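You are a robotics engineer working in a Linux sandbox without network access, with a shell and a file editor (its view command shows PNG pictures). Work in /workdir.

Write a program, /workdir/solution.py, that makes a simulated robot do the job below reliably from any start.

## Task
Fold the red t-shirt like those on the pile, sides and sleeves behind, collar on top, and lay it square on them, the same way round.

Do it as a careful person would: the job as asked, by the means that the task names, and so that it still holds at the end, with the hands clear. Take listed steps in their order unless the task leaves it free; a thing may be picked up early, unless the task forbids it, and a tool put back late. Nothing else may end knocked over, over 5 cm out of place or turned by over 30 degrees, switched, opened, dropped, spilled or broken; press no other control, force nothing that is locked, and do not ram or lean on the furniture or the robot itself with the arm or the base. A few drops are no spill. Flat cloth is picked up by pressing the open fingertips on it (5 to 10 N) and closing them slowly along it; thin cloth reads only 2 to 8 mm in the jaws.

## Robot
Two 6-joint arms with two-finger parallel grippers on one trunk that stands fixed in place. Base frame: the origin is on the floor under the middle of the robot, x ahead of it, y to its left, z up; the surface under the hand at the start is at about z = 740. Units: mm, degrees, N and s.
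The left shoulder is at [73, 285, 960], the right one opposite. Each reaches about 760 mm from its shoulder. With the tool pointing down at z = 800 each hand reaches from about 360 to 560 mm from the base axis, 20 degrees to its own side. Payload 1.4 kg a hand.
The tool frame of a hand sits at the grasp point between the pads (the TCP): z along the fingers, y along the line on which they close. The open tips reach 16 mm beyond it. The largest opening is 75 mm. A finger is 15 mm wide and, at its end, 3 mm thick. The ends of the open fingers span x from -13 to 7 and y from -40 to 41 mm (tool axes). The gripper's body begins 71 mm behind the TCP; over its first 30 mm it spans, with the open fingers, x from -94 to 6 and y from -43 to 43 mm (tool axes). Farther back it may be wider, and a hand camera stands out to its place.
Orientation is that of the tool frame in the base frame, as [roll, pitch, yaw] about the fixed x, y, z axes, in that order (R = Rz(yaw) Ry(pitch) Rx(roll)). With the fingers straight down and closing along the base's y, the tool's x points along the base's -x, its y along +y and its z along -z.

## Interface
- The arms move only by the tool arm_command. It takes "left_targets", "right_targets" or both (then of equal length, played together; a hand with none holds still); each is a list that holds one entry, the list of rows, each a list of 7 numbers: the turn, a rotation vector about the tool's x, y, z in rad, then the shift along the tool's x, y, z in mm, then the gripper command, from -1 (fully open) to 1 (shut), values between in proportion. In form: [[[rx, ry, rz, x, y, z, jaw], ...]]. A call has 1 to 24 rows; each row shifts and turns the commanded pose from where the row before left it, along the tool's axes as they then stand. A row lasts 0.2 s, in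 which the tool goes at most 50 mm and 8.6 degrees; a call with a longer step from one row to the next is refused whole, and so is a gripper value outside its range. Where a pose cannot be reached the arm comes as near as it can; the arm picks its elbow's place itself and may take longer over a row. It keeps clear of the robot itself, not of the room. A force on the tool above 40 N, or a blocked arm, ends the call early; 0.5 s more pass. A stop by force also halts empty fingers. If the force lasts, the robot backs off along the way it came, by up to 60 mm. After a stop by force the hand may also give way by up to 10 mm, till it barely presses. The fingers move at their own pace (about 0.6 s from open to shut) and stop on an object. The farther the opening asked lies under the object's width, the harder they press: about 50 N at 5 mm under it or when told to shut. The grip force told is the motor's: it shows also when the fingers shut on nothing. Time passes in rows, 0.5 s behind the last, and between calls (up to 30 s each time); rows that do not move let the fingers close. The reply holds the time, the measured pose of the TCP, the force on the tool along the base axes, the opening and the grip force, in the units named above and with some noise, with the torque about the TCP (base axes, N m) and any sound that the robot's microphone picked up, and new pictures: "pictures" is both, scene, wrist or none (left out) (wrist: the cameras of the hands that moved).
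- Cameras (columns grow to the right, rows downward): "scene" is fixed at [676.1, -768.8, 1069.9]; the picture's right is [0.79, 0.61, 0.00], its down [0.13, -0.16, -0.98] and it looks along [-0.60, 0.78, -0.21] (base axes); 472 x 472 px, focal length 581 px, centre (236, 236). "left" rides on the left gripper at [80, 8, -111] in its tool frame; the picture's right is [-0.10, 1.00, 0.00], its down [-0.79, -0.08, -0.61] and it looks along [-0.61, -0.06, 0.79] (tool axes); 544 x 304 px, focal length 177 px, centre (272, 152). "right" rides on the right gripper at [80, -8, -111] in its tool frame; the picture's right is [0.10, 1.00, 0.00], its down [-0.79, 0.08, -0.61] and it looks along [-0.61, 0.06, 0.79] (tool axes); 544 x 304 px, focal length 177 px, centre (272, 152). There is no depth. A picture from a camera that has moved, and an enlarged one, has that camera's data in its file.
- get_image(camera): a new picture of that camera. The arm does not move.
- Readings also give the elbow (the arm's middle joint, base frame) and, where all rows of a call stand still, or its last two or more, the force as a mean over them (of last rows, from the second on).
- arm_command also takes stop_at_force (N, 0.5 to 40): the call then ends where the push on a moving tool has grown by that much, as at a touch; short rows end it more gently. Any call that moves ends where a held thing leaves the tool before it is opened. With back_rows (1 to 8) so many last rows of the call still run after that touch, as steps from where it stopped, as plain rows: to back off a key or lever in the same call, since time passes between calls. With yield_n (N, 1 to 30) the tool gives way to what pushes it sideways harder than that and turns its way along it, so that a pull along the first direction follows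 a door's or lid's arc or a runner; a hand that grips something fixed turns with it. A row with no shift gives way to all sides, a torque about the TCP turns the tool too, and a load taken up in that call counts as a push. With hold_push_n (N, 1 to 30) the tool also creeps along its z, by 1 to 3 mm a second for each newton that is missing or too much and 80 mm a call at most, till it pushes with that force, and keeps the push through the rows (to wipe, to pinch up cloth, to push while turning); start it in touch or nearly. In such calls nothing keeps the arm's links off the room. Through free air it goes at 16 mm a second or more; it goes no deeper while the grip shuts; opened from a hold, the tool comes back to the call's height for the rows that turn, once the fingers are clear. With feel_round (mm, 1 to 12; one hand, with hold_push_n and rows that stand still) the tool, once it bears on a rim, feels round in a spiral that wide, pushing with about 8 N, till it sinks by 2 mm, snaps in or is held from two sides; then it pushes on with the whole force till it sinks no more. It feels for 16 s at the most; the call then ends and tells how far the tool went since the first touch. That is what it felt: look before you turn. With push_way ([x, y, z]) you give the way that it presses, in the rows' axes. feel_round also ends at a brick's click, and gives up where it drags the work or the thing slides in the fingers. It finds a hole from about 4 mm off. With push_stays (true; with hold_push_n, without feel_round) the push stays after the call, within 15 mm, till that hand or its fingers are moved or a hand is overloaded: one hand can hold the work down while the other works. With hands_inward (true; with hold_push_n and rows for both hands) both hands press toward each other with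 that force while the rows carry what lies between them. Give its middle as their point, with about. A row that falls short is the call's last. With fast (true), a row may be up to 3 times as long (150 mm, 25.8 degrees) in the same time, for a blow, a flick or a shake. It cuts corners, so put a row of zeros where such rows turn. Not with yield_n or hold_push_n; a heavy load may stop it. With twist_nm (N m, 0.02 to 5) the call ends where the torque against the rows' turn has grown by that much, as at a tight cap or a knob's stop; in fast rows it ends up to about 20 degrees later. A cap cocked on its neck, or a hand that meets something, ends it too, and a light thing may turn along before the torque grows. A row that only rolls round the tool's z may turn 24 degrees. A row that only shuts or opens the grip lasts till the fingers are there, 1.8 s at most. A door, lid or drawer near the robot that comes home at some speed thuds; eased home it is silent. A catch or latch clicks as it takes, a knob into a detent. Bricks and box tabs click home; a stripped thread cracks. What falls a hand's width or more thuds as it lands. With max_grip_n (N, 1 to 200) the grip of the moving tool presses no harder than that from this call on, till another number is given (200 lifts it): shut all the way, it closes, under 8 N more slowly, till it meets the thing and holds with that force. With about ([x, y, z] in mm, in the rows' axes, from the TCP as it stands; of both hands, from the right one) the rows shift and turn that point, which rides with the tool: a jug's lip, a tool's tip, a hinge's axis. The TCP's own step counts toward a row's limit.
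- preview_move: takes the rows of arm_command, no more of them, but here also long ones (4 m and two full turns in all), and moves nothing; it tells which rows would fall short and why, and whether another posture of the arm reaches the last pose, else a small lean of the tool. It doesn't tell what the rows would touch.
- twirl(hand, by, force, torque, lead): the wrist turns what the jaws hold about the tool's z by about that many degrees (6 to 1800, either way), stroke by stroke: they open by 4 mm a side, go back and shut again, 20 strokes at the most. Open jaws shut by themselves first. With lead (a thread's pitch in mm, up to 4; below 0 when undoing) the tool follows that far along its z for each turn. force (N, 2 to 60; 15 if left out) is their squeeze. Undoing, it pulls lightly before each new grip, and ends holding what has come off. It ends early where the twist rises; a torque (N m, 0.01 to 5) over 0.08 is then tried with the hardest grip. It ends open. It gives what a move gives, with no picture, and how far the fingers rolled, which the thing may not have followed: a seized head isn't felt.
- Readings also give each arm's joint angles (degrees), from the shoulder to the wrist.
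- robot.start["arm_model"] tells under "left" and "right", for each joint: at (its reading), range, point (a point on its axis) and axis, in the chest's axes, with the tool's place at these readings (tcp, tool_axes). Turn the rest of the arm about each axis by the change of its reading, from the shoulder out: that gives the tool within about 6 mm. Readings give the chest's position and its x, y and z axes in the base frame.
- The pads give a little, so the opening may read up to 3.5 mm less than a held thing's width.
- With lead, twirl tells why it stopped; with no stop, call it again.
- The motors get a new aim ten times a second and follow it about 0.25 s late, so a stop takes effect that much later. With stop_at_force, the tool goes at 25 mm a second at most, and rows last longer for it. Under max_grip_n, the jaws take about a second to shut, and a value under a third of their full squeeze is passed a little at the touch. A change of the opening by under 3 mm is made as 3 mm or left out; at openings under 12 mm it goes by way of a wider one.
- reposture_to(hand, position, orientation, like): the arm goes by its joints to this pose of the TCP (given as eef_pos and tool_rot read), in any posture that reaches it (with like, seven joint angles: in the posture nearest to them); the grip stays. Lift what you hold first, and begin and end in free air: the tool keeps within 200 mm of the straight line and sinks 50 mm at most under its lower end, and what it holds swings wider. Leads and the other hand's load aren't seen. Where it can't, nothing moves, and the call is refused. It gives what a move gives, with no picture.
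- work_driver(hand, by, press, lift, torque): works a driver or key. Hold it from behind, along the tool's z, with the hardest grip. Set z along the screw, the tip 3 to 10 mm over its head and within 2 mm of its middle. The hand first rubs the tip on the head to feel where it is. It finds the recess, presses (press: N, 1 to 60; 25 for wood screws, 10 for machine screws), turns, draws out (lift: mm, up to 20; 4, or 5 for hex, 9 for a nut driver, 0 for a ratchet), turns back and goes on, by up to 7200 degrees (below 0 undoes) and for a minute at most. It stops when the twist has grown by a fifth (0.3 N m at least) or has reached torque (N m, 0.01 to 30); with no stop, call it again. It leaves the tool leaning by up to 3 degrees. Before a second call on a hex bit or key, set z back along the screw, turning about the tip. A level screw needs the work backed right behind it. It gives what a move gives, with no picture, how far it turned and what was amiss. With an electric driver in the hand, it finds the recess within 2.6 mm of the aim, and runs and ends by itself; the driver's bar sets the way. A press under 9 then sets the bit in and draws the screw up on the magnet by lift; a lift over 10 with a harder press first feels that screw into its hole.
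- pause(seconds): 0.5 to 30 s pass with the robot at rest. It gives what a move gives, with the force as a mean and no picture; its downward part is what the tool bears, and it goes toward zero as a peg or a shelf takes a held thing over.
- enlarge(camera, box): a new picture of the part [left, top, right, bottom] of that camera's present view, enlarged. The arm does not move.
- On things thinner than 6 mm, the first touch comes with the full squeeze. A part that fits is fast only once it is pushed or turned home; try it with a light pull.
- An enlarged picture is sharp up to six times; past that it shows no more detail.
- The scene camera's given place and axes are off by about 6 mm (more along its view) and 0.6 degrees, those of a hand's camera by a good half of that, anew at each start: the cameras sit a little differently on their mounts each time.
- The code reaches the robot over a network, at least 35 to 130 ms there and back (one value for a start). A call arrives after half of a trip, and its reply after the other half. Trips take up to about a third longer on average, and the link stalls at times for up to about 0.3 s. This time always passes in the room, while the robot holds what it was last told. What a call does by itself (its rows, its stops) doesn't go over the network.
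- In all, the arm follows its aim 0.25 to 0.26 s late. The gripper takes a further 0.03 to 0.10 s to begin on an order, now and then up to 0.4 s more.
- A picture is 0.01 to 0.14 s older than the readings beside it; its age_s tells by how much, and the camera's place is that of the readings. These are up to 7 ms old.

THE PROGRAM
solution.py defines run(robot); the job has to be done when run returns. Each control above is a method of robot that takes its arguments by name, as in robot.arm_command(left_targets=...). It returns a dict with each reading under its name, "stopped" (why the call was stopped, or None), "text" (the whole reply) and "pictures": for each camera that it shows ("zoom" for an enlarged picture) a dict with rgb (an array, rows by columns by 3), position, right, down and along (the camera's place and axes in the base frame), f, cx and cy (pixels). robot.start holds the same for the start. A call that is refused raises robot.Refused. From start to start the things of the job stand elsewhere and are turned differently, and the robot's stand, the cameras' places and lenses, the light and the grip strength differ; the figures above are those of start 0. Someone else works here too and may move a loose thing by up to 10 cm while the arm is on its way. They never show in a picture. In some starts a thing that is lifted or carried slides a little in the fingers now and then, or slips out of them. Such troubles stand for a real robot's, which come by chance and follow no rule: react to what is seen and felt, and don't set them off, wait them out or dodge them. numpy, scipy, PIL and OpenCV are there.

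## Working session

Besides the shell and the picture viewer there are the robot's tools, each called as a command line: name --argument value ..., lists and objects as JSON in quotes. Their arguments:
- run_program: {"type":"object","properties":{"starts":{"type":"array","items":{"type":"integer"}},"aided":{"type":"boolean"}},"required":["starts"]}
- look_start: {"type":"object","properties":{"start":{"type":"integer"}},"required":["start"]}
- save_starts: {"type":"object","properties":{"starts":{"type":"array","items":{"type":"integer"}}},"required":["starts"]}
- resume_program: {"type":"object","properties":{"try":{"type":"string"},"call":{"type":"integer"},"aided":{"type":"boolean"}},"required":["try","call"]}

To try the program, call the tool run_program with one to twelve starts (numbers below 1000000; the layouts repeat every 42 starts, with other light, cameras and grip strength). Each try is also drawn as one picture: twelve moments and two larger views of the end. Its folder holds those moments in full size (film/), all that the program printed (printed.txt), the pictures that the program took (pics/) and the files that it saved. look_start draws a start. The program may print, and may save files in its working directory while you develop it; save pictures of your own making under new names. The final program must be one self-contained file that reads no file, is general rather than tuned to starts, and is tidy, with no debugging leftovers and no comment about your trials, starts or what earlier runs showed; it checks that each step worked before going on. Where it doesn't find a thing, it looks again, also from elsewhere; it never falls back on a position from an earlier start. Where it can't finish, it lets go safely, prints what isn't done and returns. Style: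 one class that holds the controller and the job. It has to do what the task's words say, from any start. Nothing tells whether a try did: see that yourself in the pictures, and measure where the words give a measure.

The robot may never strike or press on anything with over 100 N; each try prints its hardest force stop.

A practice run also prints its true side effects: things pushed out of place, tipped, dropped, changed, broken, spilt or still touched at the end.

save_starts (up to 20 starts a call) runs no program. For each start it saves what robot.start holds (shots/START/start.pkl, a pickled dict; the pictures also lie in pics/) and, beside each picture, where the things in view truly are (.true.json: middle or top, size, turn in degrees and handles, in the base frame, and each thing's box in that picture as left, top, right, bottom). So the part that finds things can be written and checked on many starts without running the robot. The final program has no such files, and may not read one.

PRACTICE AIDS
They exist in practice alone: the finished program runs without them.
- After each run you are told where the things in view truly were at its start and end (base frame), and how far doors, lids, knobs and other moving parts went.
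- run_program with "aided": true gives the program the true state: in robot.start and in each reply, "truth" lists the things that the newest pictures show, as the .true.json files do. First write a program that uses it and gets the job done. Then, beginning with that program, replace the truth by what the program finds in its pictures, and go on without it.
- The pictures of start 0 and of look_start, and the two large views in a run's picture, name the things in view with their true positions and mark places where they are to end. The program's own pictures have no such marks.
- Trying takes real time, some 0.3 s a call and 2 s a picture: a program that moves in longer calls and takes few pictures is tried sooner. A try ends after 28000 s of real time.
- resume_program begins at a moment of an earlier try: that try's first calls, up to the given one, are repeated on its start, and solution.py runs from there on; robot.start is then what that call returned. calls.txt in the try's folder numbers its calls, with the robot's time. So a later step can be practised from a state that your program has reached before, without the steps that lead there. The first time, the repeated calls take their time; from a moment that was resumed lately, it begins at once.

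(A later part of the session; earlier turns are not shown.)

View /workdir/view/m.jpg

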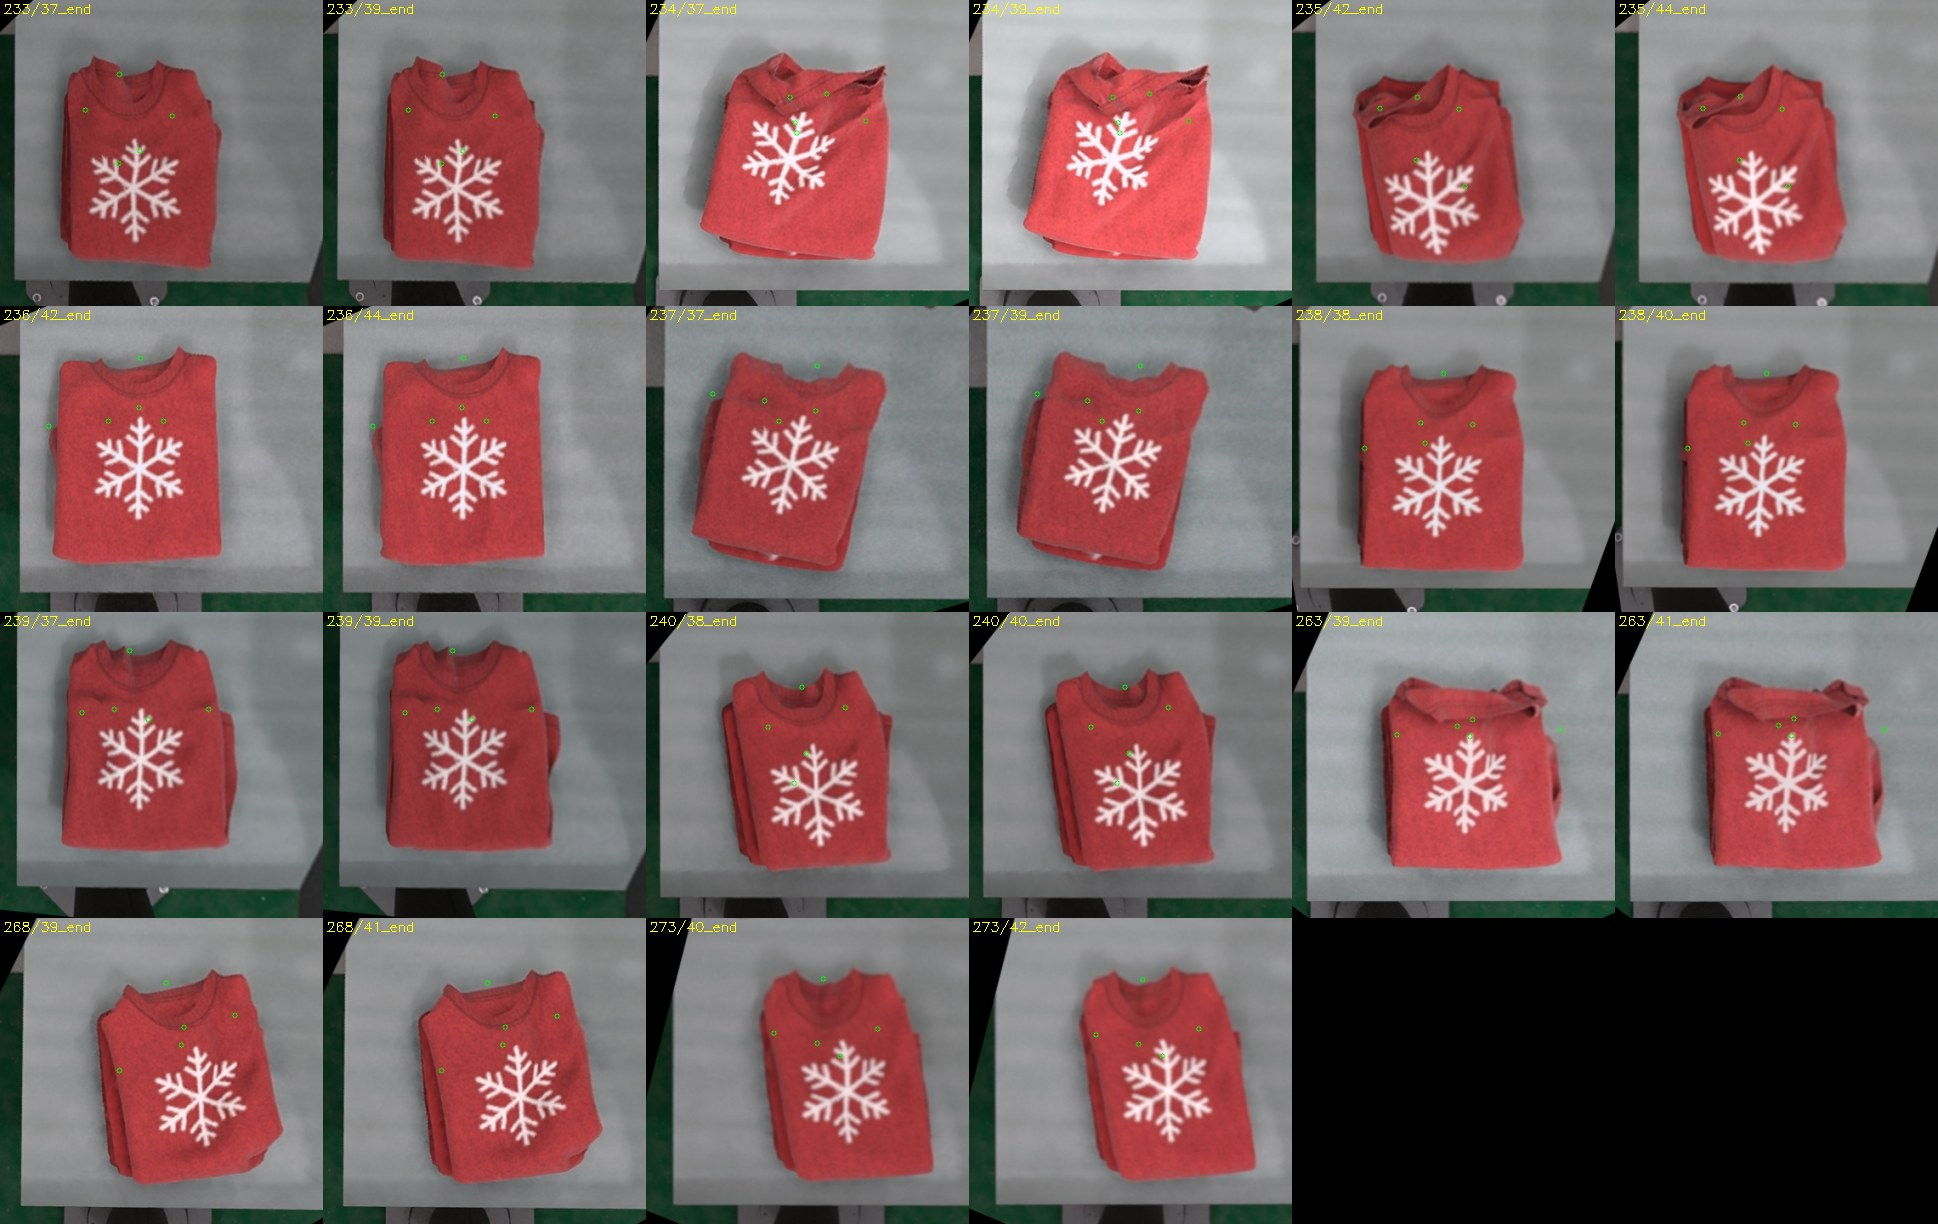

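```bash
cd /workdir; wc -l dev/core.py dev/lab.py solution.py; cat solution.py
```

```text
 1134 dev/core.py
   76 dev/lab.py
   29 solution.py
 1239 total
import sys; sys.path.insert(0,'/workdir/dev')
from lab import *
STARTS=(233,234,263,235,268,236,273,237,238,239,240,274)
class Exp(Lab):
    def job(s):
        i=STARTS.index(s.no); core.STRIP_HALF=(87.,90.,93.)[i%3]; s.final=('T47','T47','L47','T62')[i//3]; s.say('PLAN',core.STRIP_HALF,s.final); s.packets=0
        s.work()
    def setting(s,k):
        s.grips=dict(s.base); s.change_grips(*SIDE,twist=int(k[1:]))
        if k[0]=='L': s.change_grips('left',lean=46); s.change_grips('right',lean=-34)
    def lift_strip(s,neck): super().lift_strip(neck); s.say(s.grips)
    def take_top(s,*a): super().take_top(*a); s.say('grips',[(int(g.twist),g.lean) for g in s.grips.values()])
    def lay_lower_half(s):
        s.base=dict(s.grips); order=[k for k in ('T25','T47','L47','T62') if k!=s.final]+[s.final]
        for k in order if not s.packets else order[-1:]:
            s.setting(k); s.carry(s.pile,(25,DROP+42),gently=k=='T25' or s.packets>0); s.call('pause',seconds=.8)
            if not s.dry: s.snap('right')
            s.note('HANG',k,[int(angle_of(s.pose(h)[1][:,1])-s.pile.angle+180)%180 for h in SIDE])
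        s.scene(area(s.pile.middle+200*UP,120,150,800)+np.outer(np.arange(35)%2,400*UP))
        s.carry(s.pile,*[(u,DROP-z) for u,z in ((15,4),(-40,24),(-97,62),(-140,115),(-148,165))],step=28)
        if not s.dry: s.snap('right'); s.snap('left')
        s.note('LAND'); s.grips=dict(s.base)
    def check_packet(s):
        s.packets+=1; s.inspect(); s.tuck(42); s.tuck(-55); s.inspect()
        if s.packets==1: raise Untidy('test')
    def find_strip(s,near,length):
        patch,_=s.survey(near,(-30,length),(-130,150)); neck,m=core.fit_edge(patch,top_edge(66,66),near); r,l=side_edges(patch,neck,[40,60,80]); mid=(l-r)/2
        return Place(spot(neck,0,mid.mean(),TABLE),neck.angle)
run=quiet(Exp)
```

```bash
cd /workdir; sed -n 1,520p dev/core.py
```

```text
"""Fold the red t-shirt from the basket and lay it on the pile of folded ones."""
from collections import namedtuple
from contextlib import suppress
from itertools import product

import cv2
import numpy as np
from scipy.ndimage import map_coordinates
from scipy.optimize import least_squares, minimize
from scipy.spatial.transform import Rotation, Slerp

UP = np.array([0.0, 0.0, 1.0])
SIDE = {"left": 1.0, "right": -1.0}
OTHER = {"left": "right", "right": "left"}

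# The arm: links (mm), the bend built into the forearm and the joints' ranges (degrees).
UPPER_ARM, FOREARM, WRIST, HAND, BEND = 264.0, 252.3, 74.0, np.array([44.0, 0.0, 166.4]), 13.76
LOW = np.array([-148.0, -88, 2, -88, 2, -118])
HIGH = np.array([173.0, 118, 175, 88, 178, 118])
FINGER = 16.0
WIDEST = 75.0
REST = np.array([-15.0, 0, 105, 70, 90, 0])
# Postures that show the table in front of the robot from many sides.
SURVEY = {
    "left": [[-21, -6, 123, 79, 43, 99], [45, 22, 55, 74, 84, 107], [34, -3, 89, 51, 66, 86],
             [36, 6, 125, 2, 59, -91], [25, 39, 61, 72, 92, -32], [77, 11, 114, 76, 134, -100]],
    "right": [[-39, -3, 138, 67, 45, 101], [-30, -5, 136, 27, 41, 108], [20, 11, 123, 11, 53, 105],
              [44, 37, 49, 71, 85, 99], [55, 34, 73, 79, 131, -2], [20, -23, 149, 10, 50, -102]],
}
# Spread of an arm's errors: joint zeros, camera shift, camera turn, shift of the whole arm.
ERROR_SPREAD = np.repeat([0.6, 2.5, 3.5, 0.35, 4.0], 3)

# The table and what stands on it. Charts of it have 1 mm pixels, columns along x, rows along y.
TABLE, PILE_TOP, RIM = 740.0, 779.0, 820.0
CHART_ORIGIN, CHART_SIZE = np.array([100.0, -1060.0]), (700, 1340)
BASKET_HALF, PILE_HALF = np.array([148.0, 113.0]), np.array([114.5, 94.5])
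# The flat shirt, measured from the middle of its neck: u toward the hem, v to the left.
TOP_EDGE = ([0, 25, 51, 132, 238], [0, -3, -13, 33, 92])
LENGTH, BODY_HALF = 410.0, 154.0
# The strip that is left once the sides are folded in: its half width, and where the hands take it.
STRIP_HALF, GRIP_ACROSS, GRIP_FROM, GRIP_TO = 90.0, 66.0, 8.0, 60.0
DROP = LENGTH + 7 - GRIP_TO
ATTEMPTS = 6

Place = namedtuple("Place", "middle angle")
BASKET_ZONE = Place(np.array([420.0, -310.0, RIM]), 0.0)
ASIDE = Place(np.array([325.0, -840.0, RIM]), -65.0)
HANG = {"left": np.array([465.0, 200.0, 1420.0]), "right": np.array([465.0, -200.0, 1380.0])}
View = namedtuple("View", "rgb eye axes focal centre free")
# A grip on the top edge: how far out it is, how far its outer end is turned to the hem, how the tool leans.
Grip = namedtuple("Grip", "across twist lean")


class Setback(Exception):
    """A step did not work out."""


class FaceUp(Setback):
    """The shirt has come to lie on its back."""


class Untidy(Setback):
    """The shirt lies on the pile, but not neatly."""


def vec(*values):
    return np.array(values, float)


def unit(v):
    return np.asarray(v, float) / max(np.linalg.norm(v), 1e-9)


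def turn(axis, degrees):
    return Rotation.from_rotvec(unit(axis) * np.radians(degrees)).as_matrix()


def heading(degrees):
    a = np.radians(degrees)
    return np.stack([np.cos(a), np.sin(a), 0 * a], -1)


def angle_of(v):
    return np.degrees(np.arctan2(v[1], v[0]))


def level(point, z):
    return vec(point[0], point[1], z)


def tool(yaw, lean):
    """Tool axes with the fingers down, leaning toward the heading yaw and closing across it."""
    return turn(UP, yaw) @ turn([0, 1, 0], 180 - lean)


def foot(hand):
    return vec(60, 300 * SIDE[hand], 960)


def bearing(hand, point):
    return angle_of(point - foot(hand))


def forward(hand, q):
    """Place and axes of the tool for one set of joint angles or for an array of sets."""
    q, s = np.asarray(q, float), -SIDE[hand]
    out, pitch = heading(s * q[..., 0]), q[..., 1:4].sum(-1)
    place = foot(hand) + 20 * out
    for length, slope in ((UPPER_ARM, q[..., 1]), (FOREARM, q[..., 1] + q[..., 2] - BEND), (WRIST, pitch)):
        slope = np.radians(slope)[..., None]
        place = place + length * (out * np.sin(slope) + UP * np.cos(slope))
    arm = Rotation.from_euler("ZY", np.stack([s * q[..., 0], pitch], -1), degrees=True)
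    wrist = Rotation.from_euler("XZ", np.stack([s * (q[..., 4] - 90), s * q[..., 5]], -1), degrees=True)
    axes = (arm * wrist).as_matrix()
    return place + axes @ HAND, axes


def inverse(hand, place, axes):
    """Joint angles for a tool pose; out of reach, the arm is stretched toward it."""
    s, w = -SIDE[hand], place - axes @ HAND - foot(hand)
    yaw = angle_of(w)
    out = heading(yaw)
    pitch = (np.degrees(np.arctan2(axes[:, 2] @ out, axes[2, 2])) + 60) % 360 - 60
    m = tool(yaw, 180 - pitch).T @ axes
    u, v = w @ out - 20 - WRIST * np.sin(np.radians(pitch)), w[2] - WRIST * np.cos(np.radians(pitch))
    elbow = np.arccos(np.clip((u * u + v * v - UPPER_ARM ** 2 - FOREARM ** 2) / (2 * UPPER_ARM * FOREARM), -1, 1))
    lift = np.degrees(np.arctan2(u, v) - np.arctan2(FOREARM * np.sin(elbow), UPPER_ARM + FOREARM * np.cos(elbow)))
    elbow = np.degrees(elbow) + BEND
    return vec(s * yaw, lift, elbow, pitch - lift - elbow, 90 + s * np.degrees(np.arctan2(-m[1, 2], m[2, 2])),
               s * np.degrees(np.arctan2(-m[0, 1], m[0, 0])))


def comfortable(q, height):
    """Whether no joint is near its limit, nor the elbow stretched; only the table is worth a long reach."""
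    return min((q - LOW).min(), (HIGH - q).min()) >= 3 and q[2] - BEND >= np.interp(height, [800, 1000], [15, 36])


def rows_along(tracks, openings, step, gently):
    """The rows that take the hands along these tracks of joint readings, in time with each other."""
    poses = {hand: forward(hand, track) for hand, track in tracks.items()}
    poses = {hand: (p, Rotation.from_matrix(a)) for hand, (p, a) in poses.items()}
    cost = np.max([np.maximum(np.linalg.norm(np.diff(p, axis=0), axis=1) / step,
                              np.degrees((r[:-1].inv() * r[1:]).magnitude()) / 8) for p, r in poses.values()], 0)
    clock = np.r_[0, np.cumsum(cost + 1e-6)]
    share = np.linspace(0, 1, int(np.ceil(clock[-1] * (1.6 if gently else 1))) + 1)
    ticks = clock[-1] * ((1 - np.cos(np.pi * share)) / 2 if gently else share)
    rows = {}
    for hand, (p, r) in poses.items():
        p, r = np.array([np.interp(ticks, clock, c) for c in p.T]).T, Slerp(clock, r)(ticks)
        rows[hand] = np.c_[(r[:-1].inv() * r[1:]).as_rotvec(), r[:-1].inv().apply(np.diff(p, axis=0)),
                           np.full(len(ticks) - 1, 1 - 2 * openings[hand] / WIDEST)].tolist()
    return rows


def drift(hand, error):
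    """Shift of an arm with these errors; its readings agree with the room in front of its foot."""
    q = vec(20, 15, 115, 50, 90, 20)
    return error[12:] + forward(hand, q)[0] - forward(hand, q + error[:6])[0]


def corrected(view, hand, q, error):
    """The view with the camera where it truly is on an arm with these errors."""
    (p0, a0), (p1, a1) = forward(hand, q), forward(hand, q + error[:6])
    mount = Rotation.from_rotvec(np.radians(error[9:12])).as_matrix()
    return view._replace(eye=p1 + drift(hand, error) + a1 @ (a0.T @ (view.eye - p0) + error[6:9]),
                         axes=view.axes @ a0 @ mount.T @ a1.T)


def project(view, points):
    d = (points - view.eye) @ view.axes.T
    return view.centre + view.focal * d[..., :2] / np.maximum(d[..., 2:], 1e-3)


def rays(view, pixels):
    d = (np.asarray(pixels, float) - view.centre) / view.focal
    return np.concatenate([d, np.ones_like(d[..., :1])], -1) @ view.axes


def finger_clearance(u, v, opening=0.0):
    """How far a direction (in pixels from a hand camera's centre) lies clear of the gripper."""
    return np.minimum(70 - v, np.maximum(-34 - v, 0.85 * (abs(u) - 0.65 * (v + 34 + opening))))


def chart(view, z):
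    """The picture spread out on the level z, and where it shows that level."""
    x, y = np.meshgrid(*(o + np.arange(n, dtype=np.float32) for o, n in zip(CHART_ORIGIN, CHART_SIZE)))
    uv = project(view, np.stack([x, y, np.full_like(x, z)], -1)).astype(np.float32) - 0.5
    uv = np.clip(uv, -9, 9999)
    return cv2.remap(view.rgb, uv, None, cv2.INTER_LINEAR), cv2.remap(view.free, uv, None, cv2.INTER_NEAREST) > 0


def white_balance(rgb):
    """Gains that take the colour cast out of a camera's picture of the grey table."""
    light = rgb.min(2)
    grey = np.median(rgb[light >= np.percentile(light, 60)], 0)
    return grey.min() / grey


def redness(rgb):
    r, g, b = np.moveaxis(rgb.astype(np.float32), -1, 0)
    return (r - g - 2 * np.maximum(g - b, 0)) / (r + g + 20)


def is_red(rgb):
    return redness(rgb) > 0.2


def outlines(mask, least):
    """Outlines of the patches of a mask that cover at least so many pixels, the largest first."""
    found = cv2.findContours(mask.astype(np.uint8), cv2.RETR_EXTERNAL, cv2.CHAIN_APPROX_NONE)[0]
    return sorted((c[:, 0] for c in found if cv2.contourArea(c) >= least), key=cv2.contourArea, reverse=True)


def filled(outline, shape):
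    return cv2.drawContours(np.zeros(shape[:2], np.uint8), [outline], 0, 1, -1) > 0


def disc(size):
    return cv2.getStructuringElement(cv2.MORPH_ELLIPSE, (size, size))


def closed(mask, size):
    return cv2.morphologyEx(mask.astype(np.uint8), cv2.MORPH_CLOSE, disc(size)) > 0


def middle_of(mask):
    return np.argwhere(mask).mean(0)[::-1] + CHART_ORIGIN


def whiteness(rgb, patch):
    """How white the largest light spot inside a red patch is, from 0 to 1."""
    white = np.clip(1.15 - redness(rgb) / 0.3, 0, 1) * cv2.erode(patch.astype(np.uint8), disc(7))
    spots = outlines(white > 0.5, 0)
    return white * cv2.dilate(filled(spots[0], rgb.shape).astype(np.uint8), disc(15)) if spots else 0 * white


def printed_patch(rgb):
    """The red patch of a chart that encloses the most print, and that print."""
    patches = [filled(o, rgb.shape) for o in outlines(closed(is_red(rgb), 31), 15000)]
    prints = [whiteness(rgb, patch) for patch in patches]
    best = max(zip(patches, prints), key=lambda pair: (pair[1] > 0.5).sum(), default=None)
    return best if best and (best[1] > 0.5).sum() > 2000 else None


def match_print(pattern, white):
    """The affine map that lays the pattern on the print in a chart, or None."""
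    warp = np.float32(np.c_[np.eye(2), middle_of(white > 0.5) - CHART_ORIGIN - (len(pattern) - 1) / 2])
    try:
        for blur in (4, 2):
            score, warp = cv2.findTransformECC(cv2.GaussianBlur(pattern, (0, 0), blur),
                                               cv2.GaussianBlur(white, (0, 0), blur), warp, cv2.MOTION_AFFINE)
    except cv2.error:
        return None
    return warp if score > 0.88 else None


def fit_rim(views, near):
    """Place of the basket whose rim, a thin light line, is best seen around a point, or None."""
    total, count = 0.0, 1e-3
    for view in views:
        rgb, seen = chart(view, RIM)
        light = cv2.GaussianBlur(rgb.min(2).astype(np.float32), (0, 0), 1.2)
        light = np.log(np.maximum(light, 0.5 * np.percentile(light[seen], 80)))
        ridge = cv2.morphologyEx(light, cv2.MORPH_TOPHAT, np.ones((13, 13), np.uint8))
        total, count = total + np.minimum(ridge, 0.15) * (seen & ~is_red(rgb)), count + seen
    ridge = np.float32(total / count)
    along = np.linspace(-0.85, 0.85, 12)
    rim = np.concatenate([np.c_[along, s + 0 * along][:, ::k] for s in (-1, 1) for k in (-1, 1)]) * BASKET_HALF

    def support(image, poses):
        u, v = heading(poses[:, 2:])[..., :2], heading(poses[:, 2:] + 90)[..., :2]
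        points = poses[:, None, :2] + rim[:, :1] * u + rim[:, 1:] * v - CHART_ORIGIN
        values = map_coordinates(image, [points[..., 1], points[..., 0]], order=1)
        return np.sqrt(values.reshape(len(poses), 4, -1).mean(2) + 1e-3).mean(1) ** 2

    steps = np.arange(-120, 121, 5.0)
    poses = np.stack(np.meshgrid(near.middle[0] + steps, near.middle[1] + steps, near.angle + np.arange(-45, 46, 3)), -1).reshape(-1, 3)
    best = poses[np.argmax(support(cv2.GaussianBlur(ridge, (0, 0), 3), poses))]
    fit = minimize(lambda x: -support(ridge, x[None])[0], best, method="Nelder-Mead",
                   options={"initial_simplex": best + np.r_[np.zeros((1, 3)), np.diag([3, 3, 1.5])]})
    return Place(level(fit.x, RIM), fit.x[2]) if -fit.fun > 0.05 else None


def lowest_ray(view, favoured, near=None):
    """The steepest ray to the hanging shirt: near the vertical through a ray, or else under its lowest broad lobe.

    Of two lobes that hang about equally low, it takes the one that lies in the favoured direction.
    """
    found = [outline for outline in outlines(is_red(view.rgb), 1000) if rays(view, outline)[:, 2].max() > 0]
    if not found:
        return None

    def directions(mask):
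        d = rays(view, np.argwhere(mask)[:, ::-1] + 0.5)
        return d / np.linalg.norm(d, axis=1, keepdims=True)

    shirt, width = filled(found[0], view.rgb.shape), 0.05
    if near is None:
        depth = cv2.distanceTransform(np.uint8(shirt), cv2.DIST_L2, 5)
        broad = directions(depth >= min(12, depth.max()))
        near, width = broad[np.argmin(broad[:, 2] - np.interp(broad @ favoured, [0.03, 0.11], [0, 0.07]))], 0.07
    shirt = directions(shirt)
    shirt = shirt[abs(shirt @ unit(np.cross(near, UP))) < width]
    return unit(shirt[shirt[:, 2] < shirt[:, 2].min() + 0.01].mean(0)) if len(shirt) else None


def spot(place, u, v, z):
    """The point u along a place's heading and v to the left of it, at the height z."""
    return level(place.middle + u * heading(place.angle) + v * heading(place.angle + 90), z)


def sample(image, place, u, v):
    """A chart's values at points given along and across a place's heading."""
    along, across = heading(place.angle), heading(place.angle + 90)
    x, y = (place.middle[i] - CHART_ORIGIN[i] + u * along[i] + v * across[i] for i in (0, 1))
    return map_coordinates(np.float32(image), np.broadcast_arrays(y, x), order=1)


def shirt_patch(view, pile):
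    """The patch of the chart that the shirt covers beside the pile, and whether its print shows."""
    rgb, seen = chart(view, TABLE + 4)
    corners = np.array([spot(pile, i * (PILE_HALF[0] + 4), j * (PILE_HALF[1] + 4), pile.middle[2] + 6)
                        for i in (-1, 1) for j in (-1, 1)])
    cast = view.eye + (corners - view.eye) * (view.eye[2] - TABLE - 4) / (view.eye[2] - corners[0, 2])
    hidden = filled(cv2.convexHull(np.int32(np.r_[corners, cast][:, :2] - CHART_ORIGIN)), rgb.shape)
    red = cv2.morphologyEx(np.uint8(is_red(rgb) & seen & ~hidden), cv2.MORPH_OPEN, disc(5))
    found = outlines(red, 8000)
    if not found:
        return None, False
    patch = filled(found[0], rgb.shape)
    return patch, (whiteness(rgb, patch) > 0.5).sum() > 1000


def top_edge(right, left):
    """Points of the shirt's top edge, so far to the right and left, with the way into the cloth."""
    v = np.r_[np.arange(-right, left + 1, 8.0), np.arange(-56, 57, 8.0)]
    return np.c_[np.interp(abs(v), *TOP_EDGE), v, 1.1 + 0 * v, 0 * v]


def body_outline():
    """Points round the flat shirt without its sleeves, with the way into the cloth."""
    seams = [(u, side * BODY_HALF, 0, -side) for u in np.arange(210.0, 380, 12) for side in (-1, 1)]
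    return np.r_[top_edge(125, 125), seams, [(LENGTH + 8, v, -1, 0) for v in np.arange(-120.0, 121, 20)]]


def fit_edge(patch, edge, near, reach=70.0, swing=24):
    """Place of the neck, heading for the hem, at which these edge points fit the patch best, and the misfit."""
    inside = np.uint8(patch)
    distance = cv2.distanceTransform(1 - inside, cv2.DIST_L2, 5) - cv2.distanceTransform(inside, cv2.DIST_L2, 5)

    def misfit(poses):
        along, across = heading(poses[:, 2:])[..., :2], heading(poses[:, 2:] + 90)[..., :2]
        total = 0
        for depth in (-6, 0, 6):
            u, v = (edge[:, :2] + depth * edge[:, 2:]).T[..., None]
            points = poses[:, None, :2] - CHART_ORIGIN + u * along + v * across
            total += np.log1p(((map_coordinates(distance, points.T[::-1], order=1, mode="nearest") + depth) / 3) ** 2)
        return total.mean(0) / 3

    border = outlines(patch, 0)[0][::3] + CHART_ORIGIN
    border = np.r_[border[np.linalg.norm(border - near.middle[:2], axis=1) < reach], [near.middle[:2]]]
    poses = np.array([(x, y, near.angle + a) for x, y in border for a in range(-swing, swing + 1, 3)])
    best = poses[np.argmin(misfit(poses))]
    fit = minimize(lambda x: misfit(x[None])[0], best, method="Nelder-Mead",
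                   options={"initial_simplex": best + np.r_[np.zeros((1, 3)), np.diag([2, 2, 2])]})
    return Place(level(fit.x, TABLE), fit.x[2]), fit.fun


def sleeve_spot(patch, neck, side):
    """Where to pinch the sleeve on this side, so far along and out from the neck; None if it is not spread out."""
    u, v = np.arange(20.0, 250), np.arange(BODY_HALF - 20, 280)
    covered = sample(patch, neck, u[:, None], side * v) > 0.5
    wide = np.flatnonzero(covered.sum(0) > 28)
    if not len(wide) or v[wide[-1]] < BODY_HALF + 25:
        return None
    out = min(wide[-1] - 24, 194 - int(v[0]))
    return u[covered[:, out + 10:out + 20].any(1)].mean(), v[out]


def side_edges(patch, neck, u):
    """How far the shirt reaches to the right and to the left of its middle line, so far from the neck."""
    v = np.arange(-300.0, 301)
    covered = sample(patch, neck, np.asarray(u, float)[:, None], v) > 0.5
    return -np.where(covered, v, 0).min(1), np.where(covered, v, 0).max(1)


def crossing(eyes, directions):
    """The point nearest to all rays."""
    across = [np.eye(3) - np.outer(d, d) for d in directions]
    return np.linalg.lstsq(sum(across), sum(a @ e for a, e in zip(across, eyes)), rcond=None)[0]


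def area(middle, half_x, half_y, z):
    return region(Place(middle, 0), (-half_x, half_x), (-half_y, half_y), z)


def region(place, along, across, z):
    """A grid of points over a rectangle that is given along and across a place's heading."""
    return np.array([spot(place, u, v, z) for u in np.linspace(*along, 5) for v in np.linspace(*across, 7)])


class ShirtFolder:
    """Drives both arms in the room's true frame and does the job with them."""

    def __init__(self, robot):
        self.robot = robot
        self.state = dict(robot.start)
        self.error = {hand: np.zeros(15) for hand in SIDE}
        self.jaw = {hand: min(self.state[hand + "_opening"], WIDEST) for hand in SIDE}
        self.mount, self.gains, self.grips = {}, {}, {}
        self.pile = None
        for hand in SIDE:
            picture, (place, axes) = robot.start["pictures"][hand], self.read_pose(hand)
            self.mount[hand] = (axes.T @ (picture["position"] - place),
                                np.array([picture[k] for k in ("right", "down", "along")]) @ axes)
            self.gains[hand] = white_balance(picture["rgb"])

    # ---- Moving ----

    def call(self, name, **arguments):
        reply = getattr(self.robot, name)(**arguments)
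        self.state.update(reply)
        return reply

    def read_pose(self, hand):
        axes = Rotation.from_euler("xyz", self.state[hand + "_tool_rot"], degrees=True).as_matrix()
        return vec(*self.state[hand + "_eef_pos"]), axes

    def joints(self, hand):
        return inverse(hand, *self.read_pose(hand))

    def pose(self, hand, q=None):
        """True place and axes of the fingertips, now or at these joint readings."""
        place, axes = forward(hand, (self.joints(hand) if q is None else q) + self.error[hand][:6])
        return place + drift(hand, self.error[hand]) + FINGER * axes[..., 2], axes

    def solve(self, hand, tip, axes):
        """Joint readings that put the fingertips there, leaning the tool as far as the reach asks."""
        tip, hinge = tip - drift(hand, self.error[hand]), heading(bearing(hand, tip) - 90)
        for height, lean in product((tip[2], TABLE), sorted(range(-60, 91), key=abs)):
            leant = turn(hinge, lean) @ axes
            for _ in range(4):
                q = inverse(hand, tip - FINGER * leant[:, 2], leant) - self.error[hand][:6]
                if abs(q[5]) < HIGH[5] - 4:
                    break
                leant = leant @ turn(UP, SIDE[hand] * (q[5] - np.sign(q[5]) * (HIGH[5] - 6)))
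            if comfortable(q, height):
                return q
        raise Setback(f"the {hand} hand cannot reach {tip.round()}")

    def send(self, rows, **options):
        for i in range(0, max(map(len, rows.values())), 24):
            reply = self.call("arm_command", **{h + "_targets": [r[i:i + 24]] for h, r in rows.items()}, **options)
            if reply["stopped"]:
                raise Setback(reply["stopped"].split(";")[0])

    def follow(self, tracks, step=44.0, gently=False):
        """Go through finely spaced joint readings, taking them up again where the hands stop short."""
        for _ in range(3):
            self.send(rows_along(tracks, self.jaw, step, gently))
            gaps = np.max([np.linalg.norm(forward(h, t)[0] - self.read_pose(h)[0], axis=1) for h, t in tracks.items()], 0)
            if gaps[-1] < 30:
                return
            tracks = {hand: [self.joints(hand), *track[np.argmin(gaps):]] for hand, track in tracks.items()}
        raise Setback("a hand falls short of its aim")

    def swing(self, postures, **pace):
        """Go to joint readings by turning the joints evenly."""
        self.follow({hand: np.linspace(self.joints(hand), q, 40) for hand, q in postures.items()}, **pace)

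    def travel(self, ways, step=44.0, gently=False):
        """Take the fingertips along straight lines through poses, as many for each hand."""
        tracks = {}
        for hand, way in ways.items():
            tracks[hand] = [self.joints(hand)]
            for (p0, a0), (p1, a1) in zip([self.pose(hand)] + way, way):
                spin = Rotation.from_matrix(a0.T @ a1).as_rotvec()
                for t in np.linspace(0, 1, 13)[1:]:
                    axes = a0 @ Rotation.from_rotvec(t * spin).as_matrix()
                    tracks[hand].append(self.solve(hand, p0 + t * (p1 - p0), axes))
        self.follow(tracks, step, gently)

    def settle(self, goals, within=3.5):
        """Take up what the soft joints have left short of these poses."""
        for _ in range(2):
            short = {h: [g] for h, g in goals.items() if np.linalg.norm(self.pose(h)[0] - g[0]) > within}
            if short:
                self.travel(short)

    def jaws(self, openings, rows=1, **options):
        """Bring the jaws to these openings over so many rows while the tools stand still."""
        steps = {hand: np.linspace(self.jaw[hand], opening, rows + 1)[1:] for hand, opening in openings.items()}
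        self.jaw.update(openings)
        self.send({h: [[0.0] * 6 + [1 - 2 * float(o) / WIDEST] for o in s] for h, s in steps.items()}, **options)

    def holds(self, hand):
        return self.jaw[hand] == 0 and self.state[hand + "_opening"] > 0.8

    def check_hold(self, *hands):
        if not all(map(self.holds, hands)):
            raise Setback("the shirt slipped from the fingers")

    # ---- Seeing ----

    def snap(self, hand, points=None):
        """A view from a hand's camera, enlarged to the points if any are given."""
        picture = self.call("get_image", camera=hand)["pictures"][hand]
        view = self.as_view(hand, picture)
        if points is not None:
            uv = project(view, points)
            box = np.r_[np.maximum(uv.min(0) - 12, 0), np.minimum(uv.max(0) + 12, view.rgb.shape[1::-1])]
            view = self.as_view(hand, self.call("enlarge", camera=hand, box=[int(b) for b in box])["pictures"]["zoom"])
        return view

    def as_view(self, hand, picture):
        view = View(np.uint8(picture["rgb"] * self.gains[hand]), vec(*picture["position"]),
                    np.array([picture[k] for k in ("right", "down", "along")]), picture["f"],
                    vec(picture["cx"], picture["cy"]), None)
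        pixels = np.stack(np.meshgrid(*map(np.arange, view.rgb.shape[1::-1])), -1)
        d = rays(view, pixels) @ self.read_pose(hand)[1] @ self.mount[hand][1].T
```

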